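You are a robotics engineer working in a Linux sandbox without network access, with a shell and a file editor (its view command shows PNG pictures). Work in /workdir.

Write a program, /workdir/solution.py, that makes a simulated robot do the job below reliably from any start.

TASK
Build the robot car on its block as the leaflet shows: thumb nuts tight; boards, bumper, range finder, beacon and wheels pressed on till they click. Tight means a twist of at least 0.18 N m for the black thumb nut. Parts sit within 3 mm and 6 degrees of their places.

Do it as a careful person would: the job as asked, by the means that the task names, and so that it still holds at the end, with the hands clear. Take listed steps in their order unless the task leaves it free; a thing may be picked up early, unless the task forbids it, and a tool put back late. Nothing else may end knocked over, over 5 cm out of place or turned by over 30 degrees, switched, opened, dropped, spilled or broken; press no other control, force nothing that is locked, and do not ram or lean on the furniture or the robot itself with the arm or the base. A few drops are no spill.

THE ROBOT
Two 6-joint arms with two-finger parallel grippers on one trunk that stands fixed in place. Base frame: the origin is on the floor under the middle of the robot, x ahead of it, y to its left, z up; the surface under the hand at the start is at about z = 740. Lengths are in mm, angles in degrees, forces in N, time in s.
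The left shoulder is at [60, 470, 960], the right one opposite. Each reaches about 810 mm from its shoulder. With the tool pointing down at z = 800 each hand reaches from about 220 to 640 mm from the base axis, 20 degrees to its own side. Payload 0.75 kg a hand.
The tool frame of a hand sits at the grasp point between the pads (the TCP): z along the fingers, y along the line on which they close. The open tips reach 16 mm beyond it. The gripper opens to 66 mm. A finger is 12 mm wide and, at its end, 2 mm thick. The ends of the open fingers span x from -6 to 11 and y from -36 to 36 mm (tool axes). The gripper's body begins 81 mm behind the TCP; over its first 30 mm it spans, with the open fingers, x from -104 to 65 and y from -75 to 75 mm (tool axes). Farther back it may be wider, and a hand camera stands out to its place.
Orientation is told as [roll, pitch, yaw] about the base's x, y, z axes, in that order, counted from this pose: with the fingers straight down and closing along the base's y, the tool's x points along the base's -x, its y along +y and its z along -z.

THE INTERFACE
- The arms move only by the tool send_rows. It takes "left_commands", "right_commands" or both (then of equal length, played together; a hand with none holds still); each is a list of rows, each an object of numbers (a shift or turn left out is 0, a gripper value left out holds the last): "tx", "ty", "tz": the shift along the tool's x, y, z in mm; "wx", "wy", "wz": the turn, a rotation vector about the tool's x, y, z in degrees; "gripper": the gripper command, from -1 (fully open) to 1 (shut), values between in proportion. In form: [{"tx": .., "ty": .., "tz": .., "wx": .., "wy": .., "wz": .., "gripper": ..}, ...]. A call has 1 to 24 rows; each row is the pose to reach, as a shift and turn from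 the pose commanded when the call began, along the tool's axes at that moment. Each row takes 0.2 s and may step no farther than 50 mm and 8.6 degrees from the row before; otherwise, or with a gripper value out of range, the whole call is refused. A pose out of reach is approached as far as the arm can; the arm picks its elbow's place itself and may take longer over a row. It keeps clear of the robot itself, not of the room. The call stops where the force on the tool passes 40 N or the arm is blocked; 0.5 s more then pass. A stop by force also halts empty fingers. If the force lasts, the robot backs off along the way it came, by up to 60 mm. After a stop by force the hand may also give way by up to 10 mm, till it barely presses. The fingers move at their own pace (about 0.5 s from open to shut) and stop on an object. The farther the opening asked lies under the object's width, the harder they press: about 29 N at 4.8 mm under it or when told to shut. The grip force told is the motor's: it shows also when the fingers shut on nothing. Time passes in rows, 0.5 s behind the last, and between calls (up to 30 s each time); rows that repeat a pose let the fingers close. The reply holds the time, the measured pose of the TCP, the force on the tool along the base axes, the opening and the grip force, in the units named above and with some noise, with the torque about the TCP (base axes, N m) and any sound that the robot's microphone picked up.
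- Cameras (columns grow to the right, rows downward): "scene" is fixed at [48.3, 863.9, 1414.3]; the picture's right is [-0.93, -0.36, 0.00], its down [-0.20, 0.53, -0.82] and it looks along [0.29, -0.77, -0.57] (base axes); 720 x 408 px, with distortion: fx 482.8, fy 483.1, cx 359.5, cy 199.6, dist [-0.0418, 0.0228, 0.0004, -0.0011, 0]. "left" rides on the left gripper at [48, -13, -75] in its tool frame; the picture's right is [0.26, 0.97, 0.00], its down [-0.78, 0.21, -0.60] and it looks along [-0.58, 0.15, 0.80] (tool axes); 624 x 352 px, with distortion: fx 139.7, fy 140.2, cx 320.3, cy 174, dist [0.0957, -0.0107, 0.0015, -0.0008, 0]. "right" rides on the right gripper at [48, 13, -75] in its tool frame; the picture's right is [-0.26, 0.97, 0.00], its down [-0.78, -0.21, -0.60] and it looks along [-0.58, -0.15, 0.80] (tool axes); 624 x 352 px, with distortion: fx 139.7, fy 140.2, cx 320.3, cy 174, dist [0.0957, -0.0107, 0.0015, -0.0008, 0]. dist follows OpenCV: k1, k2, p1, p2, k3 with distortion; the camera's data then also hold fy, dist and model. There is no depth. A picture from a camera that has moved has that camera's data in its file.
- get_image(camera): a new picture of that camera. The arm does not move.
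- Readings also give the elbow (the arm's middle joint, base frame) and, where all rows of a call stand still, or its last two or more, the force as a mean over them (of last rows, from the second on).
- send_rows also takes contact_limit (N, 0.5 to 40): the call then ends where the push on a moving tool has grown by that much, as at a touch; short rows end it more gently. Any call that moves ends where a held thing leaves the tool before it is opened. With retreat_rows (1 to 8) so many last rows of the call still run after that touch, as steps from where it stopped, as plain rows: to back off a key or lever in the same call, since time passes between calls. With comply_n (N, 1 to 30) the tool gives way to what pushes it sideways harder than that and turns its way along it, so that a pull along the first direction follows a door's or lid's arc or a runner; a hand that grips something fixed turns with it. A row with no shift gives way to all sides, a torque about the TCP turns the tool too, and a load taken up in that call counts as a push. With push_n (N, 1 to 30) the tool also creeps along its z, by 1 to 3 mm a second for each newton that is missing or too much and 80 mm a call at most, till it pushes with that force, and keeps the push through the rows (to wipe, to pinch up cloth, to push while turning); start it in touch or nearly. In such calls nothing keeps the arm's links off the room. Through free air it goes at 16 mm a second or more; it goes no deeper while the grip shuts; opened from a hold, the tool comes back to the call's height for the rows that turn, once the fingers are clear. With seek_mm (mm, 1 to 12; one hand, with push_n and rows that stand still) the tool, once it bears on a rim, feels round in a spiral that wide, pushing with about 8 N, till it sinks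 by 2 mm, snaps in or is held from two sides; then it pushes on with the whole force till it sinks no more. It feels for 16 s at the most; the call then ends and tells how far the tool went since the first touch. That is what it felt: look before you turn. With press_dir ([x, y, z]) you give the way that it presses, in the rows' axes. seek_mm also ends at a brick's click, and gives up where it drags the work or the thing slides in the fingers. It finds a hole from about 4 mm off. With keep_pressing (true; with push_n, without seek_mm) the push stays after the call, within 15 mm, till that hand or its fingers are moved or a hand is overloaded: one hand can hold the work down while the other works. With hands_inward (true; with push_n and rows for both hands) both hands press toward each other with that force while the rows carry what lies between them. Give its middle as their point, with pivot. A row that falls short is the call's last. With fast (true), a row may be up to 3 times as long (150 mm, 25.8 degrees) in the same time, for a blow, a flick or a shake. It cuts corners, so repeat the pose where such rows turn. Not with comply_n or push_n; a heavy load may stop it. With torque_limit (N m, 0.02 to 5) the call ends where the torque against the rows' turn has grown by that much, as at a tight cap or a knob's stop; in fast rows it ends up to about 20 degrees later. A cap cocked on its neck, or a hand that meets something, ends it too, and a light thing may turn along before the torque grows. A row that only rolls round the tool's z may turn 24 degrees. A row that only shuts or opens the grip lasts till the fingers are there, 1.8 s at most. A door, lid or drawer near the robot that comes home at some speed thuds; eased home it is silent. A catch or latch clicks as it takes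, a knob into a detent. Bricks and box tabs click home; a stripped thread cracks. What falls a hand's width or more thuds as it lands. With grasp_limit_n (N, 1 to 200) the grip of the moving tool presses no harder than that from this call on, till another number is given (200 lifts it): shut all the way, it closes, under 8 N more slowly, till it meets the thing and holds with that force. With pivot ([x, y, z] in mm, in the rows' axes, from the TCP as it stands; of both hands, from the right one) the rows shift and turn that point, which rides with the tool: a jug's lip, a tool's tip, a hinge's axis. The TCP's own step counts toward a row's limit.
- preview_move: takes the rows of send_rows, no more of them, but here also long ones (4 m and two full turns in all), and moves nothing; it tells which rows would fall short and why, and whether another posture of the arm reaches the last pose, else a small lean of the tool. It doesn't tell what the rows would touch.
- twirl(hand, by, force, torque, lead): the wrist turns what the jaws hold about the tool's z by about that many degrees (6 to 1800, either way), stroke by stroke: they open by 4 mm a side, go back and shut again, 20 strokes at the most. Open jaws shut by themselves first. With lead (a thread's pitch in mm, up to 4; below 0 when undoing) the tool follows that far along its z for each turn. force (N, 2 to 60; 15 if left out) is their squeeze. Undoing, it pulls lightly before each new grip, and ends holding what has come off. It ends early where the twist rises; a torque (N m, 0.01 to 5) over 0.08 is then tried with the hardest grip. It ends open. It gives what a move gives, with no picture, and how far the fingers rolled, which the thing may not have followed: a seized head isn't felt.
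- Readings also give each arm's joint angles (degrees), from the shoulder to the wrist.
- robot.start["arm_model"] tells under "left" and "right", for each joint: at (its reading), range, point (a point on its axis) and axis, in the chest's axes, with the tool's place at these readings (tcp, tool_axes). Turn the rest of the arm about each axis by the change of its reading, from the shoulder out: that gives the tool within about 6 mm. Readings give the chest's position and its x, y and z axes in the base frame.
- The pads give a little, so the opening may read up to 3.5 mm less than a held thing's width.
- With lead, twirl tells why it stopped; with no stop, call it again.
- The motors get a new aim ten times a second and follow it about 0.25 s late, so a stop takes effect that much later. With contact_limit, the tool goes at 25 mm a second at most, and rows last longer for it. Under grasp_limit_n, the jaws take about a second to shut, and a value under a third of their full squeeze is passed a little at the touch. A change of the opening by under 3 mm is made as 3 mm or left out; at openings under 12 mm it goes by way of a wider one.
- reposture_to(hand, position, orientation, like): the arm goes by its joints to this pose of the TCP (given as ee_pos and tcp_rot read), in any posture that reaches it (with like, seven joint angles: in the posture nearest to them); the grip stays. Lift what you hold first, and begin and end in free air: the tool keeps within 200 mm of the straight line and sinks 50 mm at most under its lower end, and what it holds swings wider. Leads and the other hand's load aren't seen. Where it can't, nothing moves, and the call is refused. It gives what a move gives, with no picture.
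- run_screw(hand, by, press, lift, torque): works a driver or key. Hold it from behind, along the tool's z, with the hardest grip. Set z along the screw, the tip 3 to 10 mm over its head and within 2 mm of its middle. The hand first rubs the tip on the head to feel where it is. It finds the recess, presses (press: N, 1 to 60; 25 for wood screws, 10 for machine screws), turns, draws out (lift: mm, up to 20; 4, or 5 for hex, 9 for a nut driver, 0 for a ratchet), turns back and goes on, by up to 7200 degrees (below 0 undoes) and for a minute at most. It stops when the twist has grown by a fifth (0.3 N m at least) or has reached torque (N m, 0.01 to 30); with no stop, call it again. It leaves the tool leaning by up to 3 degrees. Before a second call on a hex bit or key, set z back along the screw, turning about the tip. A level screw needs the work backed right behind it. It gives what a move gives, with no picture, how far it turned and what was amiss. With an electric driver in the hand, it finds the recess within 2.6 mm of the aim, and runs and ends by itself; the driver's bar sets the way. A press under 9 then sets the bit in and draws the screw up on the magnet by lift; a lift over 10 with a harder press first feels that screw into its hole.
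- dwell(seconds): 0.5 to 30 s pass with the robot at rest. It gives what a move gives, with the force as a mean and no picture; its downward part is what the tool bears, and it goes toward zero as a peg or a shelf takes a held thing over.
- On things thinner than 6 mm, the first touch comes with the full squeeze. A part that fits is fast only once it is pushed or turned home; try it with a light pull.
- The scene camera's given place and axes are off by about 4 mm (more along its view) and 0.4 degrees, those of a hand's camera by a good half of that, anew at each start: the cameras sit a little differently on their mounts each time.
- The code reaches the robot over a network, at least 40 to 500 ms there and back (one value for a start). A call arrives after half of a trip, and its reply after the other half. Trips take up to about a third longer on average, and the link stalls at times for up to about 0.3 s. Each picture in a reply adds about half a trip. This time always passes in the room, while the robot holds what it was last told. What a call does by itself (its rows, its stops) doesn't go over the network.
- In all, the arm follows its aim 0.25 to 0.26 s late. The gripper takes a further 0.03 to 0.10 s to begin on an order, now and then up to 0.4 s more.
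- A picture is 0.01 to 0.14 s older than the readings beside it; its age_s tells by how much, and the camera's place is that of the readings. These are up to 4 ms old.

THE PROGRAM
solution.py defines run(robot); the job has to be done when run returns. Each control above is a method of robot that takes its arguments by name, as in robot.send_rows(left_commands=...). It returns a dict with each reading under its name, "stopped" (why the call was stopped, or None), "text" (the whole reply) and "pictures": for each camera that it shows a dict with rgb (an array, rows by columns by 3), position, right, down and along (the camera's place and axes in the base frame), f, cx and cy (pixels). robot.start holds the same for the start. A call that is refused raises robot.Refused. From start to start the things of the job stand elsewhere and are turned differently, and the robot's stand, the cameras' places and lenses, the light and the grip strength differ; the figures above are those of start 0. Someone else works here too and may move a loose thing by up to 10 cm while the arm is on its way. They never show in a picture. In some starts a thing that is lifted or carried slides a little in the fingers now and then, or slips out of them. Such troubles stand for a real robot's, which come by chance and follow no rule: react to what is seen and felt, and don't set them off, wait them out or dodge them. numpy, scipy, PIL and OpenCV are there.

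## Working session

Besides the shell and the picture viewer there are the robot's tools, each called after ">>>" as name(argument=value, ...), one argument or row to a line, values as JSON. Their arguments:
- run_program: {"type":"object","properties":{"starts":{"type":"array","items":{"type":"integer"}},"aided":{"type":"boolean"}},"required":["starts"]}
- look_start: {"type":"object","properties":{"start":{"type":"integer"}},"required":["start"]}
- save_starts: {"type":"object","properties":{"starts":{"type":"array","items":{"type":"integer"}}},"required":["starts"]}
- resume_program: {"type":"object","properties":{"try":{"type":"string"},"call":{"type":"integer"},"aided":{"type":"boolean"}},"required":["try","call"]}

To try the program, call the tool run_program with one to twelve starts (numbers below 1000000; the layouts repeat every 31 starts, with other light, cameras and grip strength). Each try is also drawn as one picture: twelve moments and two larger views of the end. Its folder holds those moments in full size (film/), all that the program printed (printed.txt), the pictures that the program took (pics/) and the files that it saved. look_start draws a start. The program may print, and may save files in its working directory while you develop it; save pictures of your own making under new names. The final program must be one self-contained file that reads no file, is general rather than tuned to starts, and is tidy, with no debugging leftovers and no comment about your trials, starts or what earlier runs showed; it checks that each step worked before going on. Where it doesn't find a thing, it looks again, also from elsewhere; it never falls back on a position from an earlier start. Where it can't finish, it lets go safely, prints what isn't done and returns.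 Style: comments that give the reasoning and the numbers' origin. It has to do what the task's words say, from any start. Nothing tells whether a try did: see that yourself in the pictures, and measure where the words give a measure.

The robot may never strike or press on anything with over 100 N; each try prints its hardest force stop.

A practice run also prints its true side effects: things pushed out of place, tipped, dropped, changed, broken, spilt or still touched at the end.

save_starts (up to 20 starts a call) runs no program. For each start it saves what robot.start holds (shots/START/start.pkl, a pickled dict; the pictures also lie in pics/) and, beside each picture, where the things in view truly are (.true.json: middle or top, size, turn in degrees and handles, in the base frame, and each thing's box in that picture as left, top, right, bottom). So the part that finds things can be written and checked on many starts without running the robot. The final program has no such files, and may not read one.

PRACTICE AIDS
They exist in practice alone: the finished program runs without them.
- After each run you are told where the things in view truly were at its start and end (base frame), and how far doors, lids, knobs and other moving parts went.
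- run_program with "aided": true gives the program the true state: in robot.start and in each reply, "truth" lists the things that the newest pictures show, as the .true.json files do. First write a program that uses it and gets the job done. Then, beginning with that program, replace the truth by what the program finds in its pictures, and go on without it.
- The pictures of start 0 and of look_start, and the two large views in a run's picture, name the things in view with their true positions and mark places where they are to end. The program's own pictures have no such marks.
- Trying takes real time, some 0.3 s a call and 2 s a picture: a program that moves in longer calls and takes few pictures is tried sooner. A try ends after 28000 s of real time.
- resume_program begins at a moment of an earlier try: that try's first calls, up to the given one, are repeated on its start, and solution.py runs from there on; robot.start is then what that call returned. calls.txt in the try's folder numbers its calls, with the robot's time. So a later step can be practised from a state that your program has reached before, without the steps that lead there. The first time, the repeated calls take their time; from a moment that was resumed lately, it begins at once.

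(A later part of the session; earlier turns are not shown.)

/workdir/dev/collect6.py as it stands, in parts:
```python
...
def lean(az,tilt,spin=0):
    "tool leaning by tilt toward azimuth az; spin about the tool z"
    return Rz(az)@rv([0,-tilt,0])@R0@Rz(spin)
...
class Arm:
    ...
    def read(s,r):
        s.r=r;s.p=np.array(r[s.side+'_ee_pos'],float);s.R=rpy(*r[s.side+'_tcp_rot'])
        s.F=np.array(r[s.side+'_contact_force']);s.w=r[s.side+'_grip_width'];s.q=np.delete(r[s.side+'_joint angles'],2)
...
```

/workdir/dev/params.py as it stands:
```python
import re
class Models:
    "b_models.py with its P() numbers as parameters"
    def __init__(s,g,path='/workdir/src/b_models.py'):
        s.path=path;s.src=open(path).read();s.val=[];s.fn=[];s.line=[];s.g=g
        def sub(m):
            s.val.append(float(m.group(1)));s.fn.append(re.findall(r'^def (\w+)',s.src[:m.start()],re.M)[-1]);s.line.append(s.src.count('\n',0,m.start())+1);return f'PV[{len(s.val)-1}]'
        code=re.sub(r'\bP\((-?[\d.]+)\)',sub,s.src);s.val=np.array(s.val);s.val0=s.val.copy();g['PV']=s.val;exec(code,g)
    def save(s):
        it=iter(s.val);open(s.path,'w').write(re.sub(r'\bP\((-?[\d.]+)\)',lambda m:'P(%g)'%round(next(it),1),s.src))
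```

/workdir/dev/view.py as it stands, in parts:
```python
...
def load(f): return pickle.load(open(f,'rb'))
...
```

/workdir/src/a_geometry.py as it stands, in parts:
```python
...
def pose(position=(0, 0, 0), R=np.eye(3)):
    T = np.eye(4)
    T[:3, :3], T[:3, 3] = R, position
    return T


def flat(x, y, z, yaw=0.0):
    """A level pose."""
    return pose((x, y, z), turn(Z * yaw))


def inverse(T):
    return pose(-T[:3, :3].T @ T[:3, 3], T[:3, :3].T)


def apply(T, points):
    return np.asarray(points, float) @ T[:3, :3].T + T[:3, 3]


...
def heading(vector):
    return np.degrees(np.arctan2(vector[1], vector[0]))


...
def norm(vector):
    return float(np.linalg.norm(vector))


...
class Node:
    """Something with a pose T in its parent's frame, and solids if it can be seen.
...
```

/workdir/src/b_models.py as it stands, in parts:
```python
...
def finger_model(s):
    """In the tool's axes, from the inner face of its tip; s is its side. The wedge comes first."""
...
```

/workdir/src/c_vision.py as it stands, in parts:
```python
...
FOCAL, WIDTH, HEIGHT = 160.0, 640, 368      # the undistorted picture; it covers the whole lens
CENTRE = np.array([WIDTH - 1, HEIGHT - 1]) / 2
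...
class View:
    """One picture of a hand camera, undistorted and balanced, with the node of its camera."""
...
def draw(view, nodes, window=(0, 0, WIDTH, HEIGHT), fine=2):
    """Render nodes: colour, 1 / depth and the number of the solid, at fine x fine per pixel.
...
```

```bash
cd /workdir
cat > tmp/t8.py <<'E'
exec(open('dev/vv.py').read())
allp=[]
for s in range(16):
    for f in glob.glob(f'shots/{s}/pics/*.true.json'):
        for t in json.load(open(f))['things']: allp.append((t['name'],s,*t['centre'][:2],t['yaw']))
allp=sorted(set(allp))
for n in sorted({a[0] for a in allp}):
    a=np.array([x[2:] for x in allp if x[0]==n]);print(n,len(a),a.min(0),a.max(0),'left',(a[:,1]>0).sum())
p=load('runs/006_start10/finger_right_-1.pkl');mo=pose(*CAM['right']);cam=Node('c',mo);v=View(p,cam)
def mask(w):
    ns=[Node('f',flat(0,k*w/2,0),finger_model(k)) for k in SIDES];m=(draw(v,ns,fine=1)[2]<0)&v.usable;m[290:]=0;return cv2.erode(m.astype(np.uint8),np.ones((21,21)),borderValue=0)>0
gx,gy=np.meshgrid(np.arange(210,721,15),np.arange(-520,110,15));G=np.c_[gx.ravel(),gy.ravel(),np.full(gx.size,755)];wt=np.where(G[:,1]>0,.4,1)*np.where((G[:,0]<380)&(G[:,1]<-380),.3,1)
for w in(66,0):
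    m=mask(w);C=[];Q=[]
    for x in range(240,601,40):
      for y in range(-520,41,40):
        az=heading((x-60,y+470))
        for tilt in(0,20,35):
          for spin in range(-120,121,30):
            R=lean(az,tilt,spin);q,d=ik('right',[x,y,920],R)
            if d>590 or d<230 or q[4]<25 or (x>520 and tilt==0): continue
            T=pose((x,y,920),R)@mo;c=apply(inverse(T),G);uv=(CENTRE+FOCAL*c[:,:2]/c[:,2:].clip(1)).astype(int);ok=(c[:,2]>1)&(uv>=0).all(1)&(uv<(WIDTH,HEIGHT)).all(1);ok[ok]=m[uv[ok,1],uv[ok,0]]
            r=G-T[:3,3];dist=np.linalg.norm(r,axis=1);C.append((x,y,tilt,spin));Q.append(ok*np.minimum(1,(290/dist)**3))
    Q=np.array(Q,np.float32)
    for n in(5,6):
        sel=list(range(n))
        for it in range(4*n):
            k=it%n;rest=np.sort(Q[[s for i,s in enumerate(sel) if i!=k]],0)[-2:] if it>=n else np.sort(np.r_[Q[sel[:k]],np.zeros((2,len(G)))],0)[-2:]
            a=np.maximum(Q,rest[1]);b=np.maximum(np.minimum(Q,rest[1]),rest[0]);sc=(np.sqrt(a)+.7*np.sqrt(b))@wt/wt.sum();sel[k]=sc.argmax()
        top=np.sort(Q[sel],0);print(w,n,sc.max().round(3),[C[s] for s in sel],'worst',np.percentile(top[-1][wt==1],[0,2,10]),np.percentile(top[-2][wt==1],[2,10]))
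E
python tmp/t8.py
```

```text
black thumb nut 32 [ 239. -339. -162.] [729. 258. 177.] left 8
bumper 16 [ 296. -141. -152.] [653. 455.  68.] left 14
car deck 16 [ 402. -458. -120.] [ 614. -274.  -57.] left 0
cell pack 16 [ 229.   96. -124.] [626. 471. 126.] left 16
controller board 16 [ 283. -295. -152.] [513. -97. 135.] left 0
drive motor 32 [ 479. -218. -177.] [662. 241. 178.] left 16
driver board 16 [ 262.   22. -162.] [596. 489. 140.] left 16
kit breadboard 16 [ 243. -367. -178.] [660. 259. 166.] left 4
kit wheel 32 [ 487. -292.   56.] [703. 317. 128.] left 16
long spacer 16 [ 313. -205. -150.] [603. 351. 176.] left 10
motor clamp 16 [ 275.  -56. -163.] [690. 495. 165.] left 15
purple battery 16 [ 241.   78. -177.] [690. 471. 164.] left 16
range finder 1 [ 637. -420. -125.] [ 637. -420. -125.] left 0
short spacer 15 [ 257. -130. -160.] [596. 389. 175.] left 10
66 5 1.448 [(280, -200, 0, 30), (440, -120, 20, 120), (440, -440, 0, -120), (560, -80, 35, 120), (520, -440, 0, -90)] worst [0.35 0.48 0.73] [0.   0.23]
66 6 1.511 [(520, -200, 0, -120), (600, -360, 35, 120), (320, -200, 0, 0), (560, -80, 35, 120), (440, -400, 20, 120), (280, -120, 0, 60)] worst [0.18 0.64 0.85] [0.14 0.36]
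0 5 1.358 [(320, -280, 20, 0), (480, -240, 20, 0), (520, -160, 0, 90), (520, -360, 0, -120), (480, -40, 20, 120)] worst [0.26 0.33 0.44] [0. 0.]
0 6 1.463 [(320, -280, 20, 0), (480, -200, 20, 0), (520, -160, 0, 90), (520, -320, 0, -120), (480, -40, 20, 120), (480, -440, 0, -90)] worst [0.35 0.43 0.61] [0.   0.31]
```

```bash
cd /workdir; ls; ls src dev tmp runs; wc -l src/* dev/*
```

```text
dev
pics
runs
shots
solution.py
src
start0
tmp
dev:
base.py
base0.py
bundle.py
collect6.py
kin0.py
kinerr.py
models0.py
params.py
view.py
vv.py

runs:
002_start1
003_start1
004_start1
005_start1
006_start10
007_start10
007_start3

src:
a_geometry.py
b_models.py
c_vision.py

tmp:
a.png
b.png
b0.pkl
b1.pkl
b2.pkl
b3.pkl
b4.pkl
b5.pkl
b_models_guess.py
fmask_left.npy
fmask_right.npy
geo.py
leafplan.pkl
m0.png
m1.png
plan_leaf.py
pred.pkl
pv.npy
pv3.npy
pv4.npy
pv5.npy
pv6.npy
scene0.png
scene1.png
scene10.png
scene11.png
scene12.png
scene13.png
scene14.png
scene15.png
scene2.png
scene3.png
scene4.png
scene5.png
scene6.png
scene7.png
scene8.png
scene9.png
sd.npy
t.py
t1.py
t2.py
t3.py
t4.py
t5.py
t6.py
t7.py
t8.py
  137 src/a_geometry.py
  211 src/b_models.py
  261 src/c_vision.py
   83 dev/base.py
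   37 dev/base0.py
  108 dev/bundle.py
  145 dev/collect6.py
   23 dev/kin0.py
   10 dev/kinerr.py
   21 dev/models0.py
   10 dev/params.py
   39 dev/view.py
   38 dev/vv.py
 1123 total
```

```bash
cd /workdir; cat src/a_geometry.py src/b_models.py
```

```text
import itertools

import cv2
import numpy as np
from scipy.optimize import least_squares, linear_sum_assignment
from scipy.spatial import ConvexHull
from scipy.spatial.transform import Rotation

# ----------------------------------------------------------------------------------------------
# Poses: 4 x 4 matrices, mm and degrees.
# ----------------------------------------------------------------------------------------------

X, Y, Z = np.eye(3)


def turn(vector):
    """The rotation matrix of a rotation vector in degrees."""
    return cv2.Rodrigues(np.radians(np.array(vector, float)))[0]


def turn_of(R):
    """The rotation vector of a rotation matrix, in degrees."""
    return Rotation.from_matrix(R[:3, :3]).as_rotvec(degrees=True)


def pose(position=(0, 0, 0), R=np.eye(3)):
    T = np.eye(4)
    T[:3, :3], T[:3, 3] = R, position
    return T


def flat(x, y, z, yaw=0.0):
    """A level pose."""
    return pose((x, y, z), turn(Z * yaw))


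def inverse(T):
    return pose(-T[:3, :3].T @ T[:3, 3], T[:3, :3].T)


def apply(T, points):
    return np.asarray(points, float) @ T[:3, :3].T + T[:3, 3]


def step(six):
    """The pose of a shift and a rotation vector."""
    return pose(six[:3], turn(six[3:]))


def step_of(T):
    return np.r_[T[:3, 3], turn_of(T)]


def shifted(T, shift):
    """T, moved along the axes of the frame that it is given in."""
    return pose(T[:3, 3] + shift, T[:3, :3])


def heading(vector):
    return np.degrees(np.arctan2(vector[1], vector[0]))


def wrap(angle, period=360.0):
    return (angle + period / 2) % period - period / 2


def norm(vector):
    return float(np.linalg.norm(vector))


class Solid:
    """A convex solid of one colour: its corners, and its faces as normal . x <= offset."""

    def __init__(self, corners, colour):
        self.corners = np.array(corners, float)
        planes = np.unique(ConvexHull(self.corners).equations.round(5), axis=0)
        self.normals, self.offsets = planes[:, :3], -planes[:, 3]
        self.colour = np.array(colour, np.float32)


def box(xs, ys, zs, colour):
    return Solid(list(itertools.product(xs, ys, zs)), colour)


def prism(outline, ends, colour, axis=2):
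    """An outline (in the two other coordinates) drawn out along an axis."""
    return Solid([np.insert(np.array(p, float), axis, e) for e in ends for p in outline], colour)


def circle(centre, radius, sides=16):
    a = (np.arange(sides) + 0.5) * 2 * np.pi / sides
    return np.array(centre) + np.c_[np.cos(a), np.sin(a)] * radius * 2 / (1 + np.cos(np.pi / sides))


def rod(centre, radius, ends, colour, axis=2, sides=16):
    return prism(circle(centre, radius, sides), ends, colour, axis)


def turned(profile, colour, axis=2, sides=16):
    """A body of revolution from (radius, height) pairs."""
    return Solid([np.insert(p, axis, h) for r, h in profile for p in circle((0, 0), r, sides)], colour)


def rounded(xs, ys, radius):
    """The outline of a rectangle with round corners."""
    return [(x - sx * radius * (1 - np.cos(a)), y - sy * radius * (1 - np.sin(a)))
            for x, sx in zip(xs, (-1, 1)) for y, sy in zip(ys, (-1, 1))
            for a in np.linspace(0, np.pi / 2, 4)]


class Node:
    """Something with a pose T in its parent's frame, and solids if it can be seen.

    expected and spread (3 shifts, 3 turns, along its own axes) are what is known of T before
    a picture is fitted.
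    """

    def __init__(self, name, T, solids=(), parent=None):
        self.name, self.T, self.solids, self.parent = name, T.copy(), list(solids), parent
        self.expected, self.spread = T.copy(), np.ones(6)

    def world(self):
        return self.T if self.parent is None else self.parent.world() @ self.T

    def chain(self):
        return [self] + ([] if self.parent is None else self.parent.chain())

    def expect(self, spread, T=None):
        if T is not None:
            self.T = T.copy()
        self.expected, self.spread = self.T.copy(), np.array(spread, float)
        return self

    def attach(self, parent):
        """Hang this on another parent (None: the room) without moving it."""
        T = self.world()
        self.T, self.parent = (T if parent is None else inverse(parent.world()) @ T), parent


# ----------------------------------------------------------------------------------------------
# The kit. Sizes are measured from close pictures of the parts; colours are as they appear beside
# the table's top when that is balanced to TABLE. Each part is drawn as it sits in the car, whose
# frame has x toward the rear, y across and z up from the chassis; the origin is under its middle.
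# ----------------------------------------------------------------------------------------------

TABLE, WALL, PAPER, WOOD = (146, 168, 174), (185, 183, 175), (215, 212, 200), (195, 160, 110)
BLUE, BLACK, DARK, HOLE = (62, 118, 195), (56, 55, 56), (38, 38, 40), (25, 25, 25)
YELLOW, RIM, BRASS, ORANGE, AMBER = (222, 195, 30), (170, 145, 25), (160, 135, 60), (238, 122, 48), (235, 145, 35)
WHITE, LIGHT, GREY, STEEL = (225, 225, 220), (200, 200, 198), (152, 152, 156), (165, 163, 162)
RED, GREEN, PURPLE, CREAM = (175, 48, 48), (32, 80, 55), (105, 62, 112), (205, 192, 160)
SIDES = (-1, 1)


def mirrored(half):
    return half + [(x, -y) for x, y in half]


def bay(front, rear, side, leg, heights):
    """Four corner guides, 2 mm thick, round the space front..rear by -side..side."""
    return [wall for x, out in ((front, -1), (rear, 1)) for s in SIDES for wall in (
        box((x, x + 2 * out), (s * (side + 2), s * (side - leg)), heights, BLACK),
        box((x + 2 * out, x - leg * out), (s * side, s * (side + 2)), heights, BLACK))]


def chassis_model():
    end, narrow, wide, under = P(113), P(40), P(54.9), (P(-2.3), 0)
    neck, hip, rump, corner = P(-45), P(92), P(104), P(5.9)
    solids = [prism(mirrored([(-end, narrow - corner), (corner - end, narrow), (end - corner, narrow),
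                              (end, narrow - corner)]), under, BLUE),
              prism(mirrored([(P(-56.9), narrow), (neck, wide), (hip, wide), (rump, narrow)]), under, BLUE)]
    solids += bay(P(-110), P(-94), P(20.9), P(5.5), (0, P(5.1)))         # bumper
    solids += bay(P(-63.5), P(-18.5), P(22.4), P(7.5), (0, P(5.6)))  # driver board
    solids += bay(P(-11.6), P(21.5), P(29.9), P(8.5), (0, P(9)))       # cell pack
    nose, tail, inner, outer, high = P(24.2), P(91), P(31.9), P(51.9), (0, P(7.8))
    rails, slot, pitch, lane = ((P(44), P(51.9)), (P(71), P(89))), P(-28.5), P(20), P(45.5)
    for s in SIDES:                                                  # motor bays and slots
        solids += [box(xs, (s * inner, s * outer), high, BLACK) for xs in ((nose - 2, nose), (tail, tail + 2))]
        solids += [box(xs, (s * a, s * b), high, BLACK) for xs in rails
                   for a, b in ((inner - 2, inner), (outer, outer + 2))]
        solids += [box((slot + k * pitch - 5.5, slot + k * pitch + 5.5), (s * (lane - 1.5), s * (lane + 1.5)),
                       (0, 0.05), (120, 135, 145)) for k in range(3)]
    return solids


def stud_model():
    """Only the threaded ends can be seen well: the polished shanks mirror the chassis."""
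    radius, ends = P(3.1), (P(44), P(57))
    return [rod((s * 75, 0), radius, ends, LIGHT) for s in SIDES]


def block_model():
    floor, top, half, side, end, inner, outer = P(-43.7), P(-36.6), P(51.8), P(44.6), P(127.3), P(87), P(116.6)
    return [box((-end, end), (-half, half), (floor, top), WOOD)] + [
        box((s * inner, s * outer), (-side, side), (top, -3), WOOD) for s in SIDES]


def deck_model():
    top = P(4.6)
    solids = [prism(rounded((-114.5, 114.5), (-43, 43), P(6.1)), (0, top), LIGHT)]
    high = (top, P(9.7))
    solids += bay(P(-111.6), P(-93.5), P(15), P(5.5), high)          # range finder
    solids += bay(P(-58.6), P(-12.8), P(38.9), P(8.5), high)           # breadboard
    solids += bay(P(-3.9), P(58.6), P(39.8), P(8.6), high)               # controller board
    front, rear, side, tall = P(91.8), P(111), P(14.1), (top, P(22.7))   # battery pocket
    solids += [box(xs, (-side - 2, side + 2), tall, BLACK) for xs in ((front - 2, front), (rear, rear + 2))]
    solids += [box((front, rear), (s * side, s * (side + 2)), tall, BLACK) for s in SIDES]
    centre = (P(-74.6), P(-30))                                      # beacon ring
    inner, outer = circle(centre, P(6.6), 10), circle(centre, P(8.9), 10)
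    solids += [prism([inner[k - 1], inner[k], outer[k - 1], outer[k]], high, BLACK) for k in range(10)]
    paint, y, barb, head, shaft = (top, top + 0.05), P(28.4), P(-74.1), P(9), P(3.1)
    solids += [prism([(P(-82.9), y), (barb, y - head), (barb, y + head)], paint, (215, 45, 40)),
               box((barb, P(-67.1)), (y - shaft, y + shaft), paint, (215, 45, 40))]
    return solids + [rod((s * 75, 0), 3.5, paint, (95, 90, 85)) for s in SIDES]


def motor_model(s):
    """s is the side of the car that it goes on; the long end of its shaft points there."""
    half, neck, can, cap, flats, strap = P(9.1), P(-4.6), P(-15.4), P(-25.6), P(8.5), P(9.2)

    def barrel(xs, radius, colour):
        return prism(np.clip(circle((0, 11), radius), (-flats, 0), (flats, 23)), xs, colour, 0)

    low, high, r = P(7.8), P(14.1), P(9.5)
    return [prism(rounded((neck, P(32.3)), (0, P(21.6)), 2.5), (-half, half), YELLOW, 1),
            barrel((can, neck), P(10.3), YELLOW), barrel((cap, can), r, STEEL), barrel((P(-30.6), cap), r, DARK),
            box((P(-32.2), can), (-strap, strap), (low, high), LIGHT),
            rod((P(20.9), 11), 2.7, (s * P(-14), s * P(21.6)), WHITE, 1, 10)]


def clamp_model():
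    half, under, top, block_end = P(11.2), 5, P(10), P(31)
    tab, inner, outer = P(5.9), P(16.1), P(39.9)
    return [prism(rounded((-half, half), (-51, 51), P(6.2)), (under, top), GREY),
            box((-half, half), (-block_end, block_end), (0, under), GREY),
            rod((0, 0), P(3.5), (top, top + 0.05), DARK)] + [
        box((-tab, tab), (s * inner, s * outer), (top, 18), (165, 165, 168)) for s in SIDES]


def cells_model():
    half, end, inside, apart, radius, top = P(14.8), P(28.9), P(24.5), P(8), P(7.3), P(29.6)
    return ([box((-half, half), (s * inside, s * end), (0, top), DARK) for s in SIDES]
            + [rod((s * apart, z), radius, (-inside, inside), CREAM, 1, 12) for z in (7.5, 22.4) for s in SIDES]
            + [box((-1.5, 1.5), (-inside, inside), (0, P(27.6)), DARK),
               box((-half, half), (-inside, inside), (P(12.1), P(19)), DARK)])


def driver_model():
    top, high, blue, sink, caps = P(5.7), P(15.8), (60, 105, 170), P(11.4), P(16.1)
    sides, inner, outer = (P(2), P(12.2)), P(13), P(20)
    return [box((-21.5, 21.5), (-21.5, 21.5), (0, 4), (150, 145, 135)),
            box((-21.5, 21.5), (-21.5, 21.5), (4, top), (150, 35, 35)),
            box((P(-20.8), P(-5.1)), (-sink, sink), (top, P(29.3)), DARK),
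            box((P(14), P(21)), (P(-14.3), P(1.1)), (top, high), blue),
            rod((P(3.3), P(-5.9)), 3.3, (caps - 1, caps), WHITE, sides=10),
            rod((P(8.8), P(6.5)), 3.3, (caps - 1, caps), WHITE, sides=10)] + [
        box(sides, (s * inner, s * outer), (top, high), blue) for s in SIDES]


def bumper_model():
    half, under, end, strip = P(6.7), P(6.6), P(49.9), P(48.5)
    return [prism(rounded((-half, half), (-end, end), 2), (under, P(19.8)), ORANGE),
            box((P(-10.8), -half), (-strip, strip), (P(7.6), P(18.7)), BLACK),
            box((-7, 7), (-20, 20), (0, under), ORANGE)]


def spacer_model(length):
    return [rod((0, 0), P(7.8), (0, length), BRASS), rod((0, 0), P(3.4), (length, length + 0.05), (70, 55, 25))]


def nut_model():
    under, top = P(5.2), P(14.9)
    return [rod((0, 0), P(12.7), (under, top), BLACK, sides=20), rod((0, 0), 7, (0, under), BLACK),
            rod((0, 0), 3, (top, top + 0.05), (15, 15, 15))]


def controller_model():
    half, end, tray, top, header = P(30.3), P(38.9), 8, 9.6, P(17.7)
    x, y, r = P(11.4), P(7.6), P(7)
    return [box((-half, half), (-end, end), (0, tray), WHITE),
            box((P(-27), P(27.1)), (P(-35.9), P(36)), (tray, top), GREEN),
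            box((P(-25.7), P(-23)), (P(-15.7), P(32.2)), (top, header), DARK),
            box((P(23.4), P(26)), (P(-6), P(32)), (top, header), DARK),
            box((P(-18.9), P(-7)), (P(-40), P(-23.9)), (top, P(20.4)), LIGHT),
            box((P(10.2), P(20.7)), (P(-36), P(-27.1)), (top, P(19.2)), DARK),
            box((P(0.2), P(9.8)), (P(23.6), P(34)), (top, 12), STEEL),
            rod((P(14.3), P(-11)), 3.2, (top, 15), WHITE, sides=10),
            rod((P(13.1), P(-18.4)), 3.2, (top, 15), WHITE, sides=10),
            box((P(-3.7), P(0)), (P(-25), P(-14.1)), (top, 13), STEEL),
            prism([(x - r, y), (x + r, y), (x, y - r), (x, y + r)], (top, top + 1.5), (70, 70, 72))]


def breadboard_model():
    half, end, top, field, outer, hole_x, hole_y = P(22), P(38), P(9.9), P(29.1), P(19.3), P(16), P(33.3)
    paint, nub, nubs = (top, top + 0.05), P(20.3), (0, P(7))
    return ([box((-half, half), (-end, end), (0, top), WHITE),
             box((-2, 2), (-end - 1.5, -end), nubs, WHITE),
             box((-outer, outer), (-field, field), paint, (182, 182, 178)),
             box((-1.2, 1.2), (-field, field), (top, top + 0.1), (120, 120, 116))]
            + [box((-half - 1.5, -half), (s * nub - 2, s * nub + 2), nubs, WHITE) for s in SIDES]
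            + [rod((a * hole_x, b * hole_y), 2.3, paint, (110, 108, 102), sides=8) for a in SIDES for b in SIDES])


def battery_model():
    half, end, top = P(8.5), P(13), P(46.1)
    return [prism(rounded((-half, half), (-end, end), 2), (0, top), PURPLE),
            box((1.2 - half, half - 1.2), (1.2 - end, end - 1.2), (top, top + 0.05), BLACK)] + [
        rod((0, s * 6.4), 3.3, (top, top + 2), STEEL, sides=8) for s in SIDES]


def finder_model():
    foot, sole, back, board, half, plate = P(13.9), P(6.9), P(9.1), P(3), P(22.4), P(11.9)
    return [box((P(-8), back), (-foot, foot), (0, sole), WHITE),
            box((board + 1.6, back), (-plate, plate), (sole, P(24.1)), WHITE),
            box((board, board + 1.6), (-half, half), (P(8.7), P(27.7)), RED)] + [
        rod((s * 13, 18.2), 8, (-9.5, board), (125, 128, 128), 0, 12) for s in SIDES]


def beacon_model():
    plug, base, radius, top = P(4.8), P(13.4), P(8.1), P(31.6)
    return [rod((0, 0), P(5.9), (0, plug), BLACK), rod((0, 0), P(8.9), (plug, base), BLACK),
            turned([(radius, base), (radius, top - 7), (0.85 * radius, top - 3.3), (0.5 * radius, top - 0.8),
                    (0.1, top)], AMBER)]


def wheel_model(s):
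    """About its axle; the spokes face side s of the car."""
    half, shoulder, tread, wall, rim = P(12.7), P(10), P(32.5), P(29.7), P(25.7)
    return [turned([(wall, -half), (tread, -shoulder), (tread, shoulder), (wall, half)], (66, 64, 66), 1, 24),
            rod((0, 0), rim, (-half - 0.05, half + 0.05), RIM, 1, 24)]


def leaflet_model():
    """An A3 card, from the middle of its lower edge; it leans back by 30 degrees."""
    return [prism([(0, 0), (2, 0), (150.5, 257), (148.5, 257)], (-210, 210), PAPER, 1)]


def finger_model(s):
    """In the tool's axes, from the inner face of its tip; s is its side. The wedge comes first."""
    tip, waist, root, grey = 16, P(-32.4), P(-55.2), (62, 62, 62)
    back, front, thick = P(-2.5), P(7.8), P(0.6)
    back_waist, front_waist, inner_waist, outer_waist = P(-20), P(17.1), P(4.9), P(23.5)
    back_root, inner_root, outer_root = P(-28), P(7.2), P(26.9)
    at_waist = [(x, s * y, waist) for x in (back_waist, front_waist) for y in (inner_waist, outer_waist)]
    knuckle = circle((P(16.7), P(-49.4)), P(9.6), 12)
    return [Solid([(x, s * y, tip) for x in (back, front) for y in (0, thick)] + at_waist, grey),
            Solid(at_waist + [(x, s * y, root) for x in (back_root, 15) for y in (inner_root, outer_root)], grey),
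            prism(knuckle, (s * inner_root, s * outer_root), grey, 1),
            box((P(-19.5), P(18)), (s * P(7.7), s * P(27.2)), (-82, root), grey)]
```

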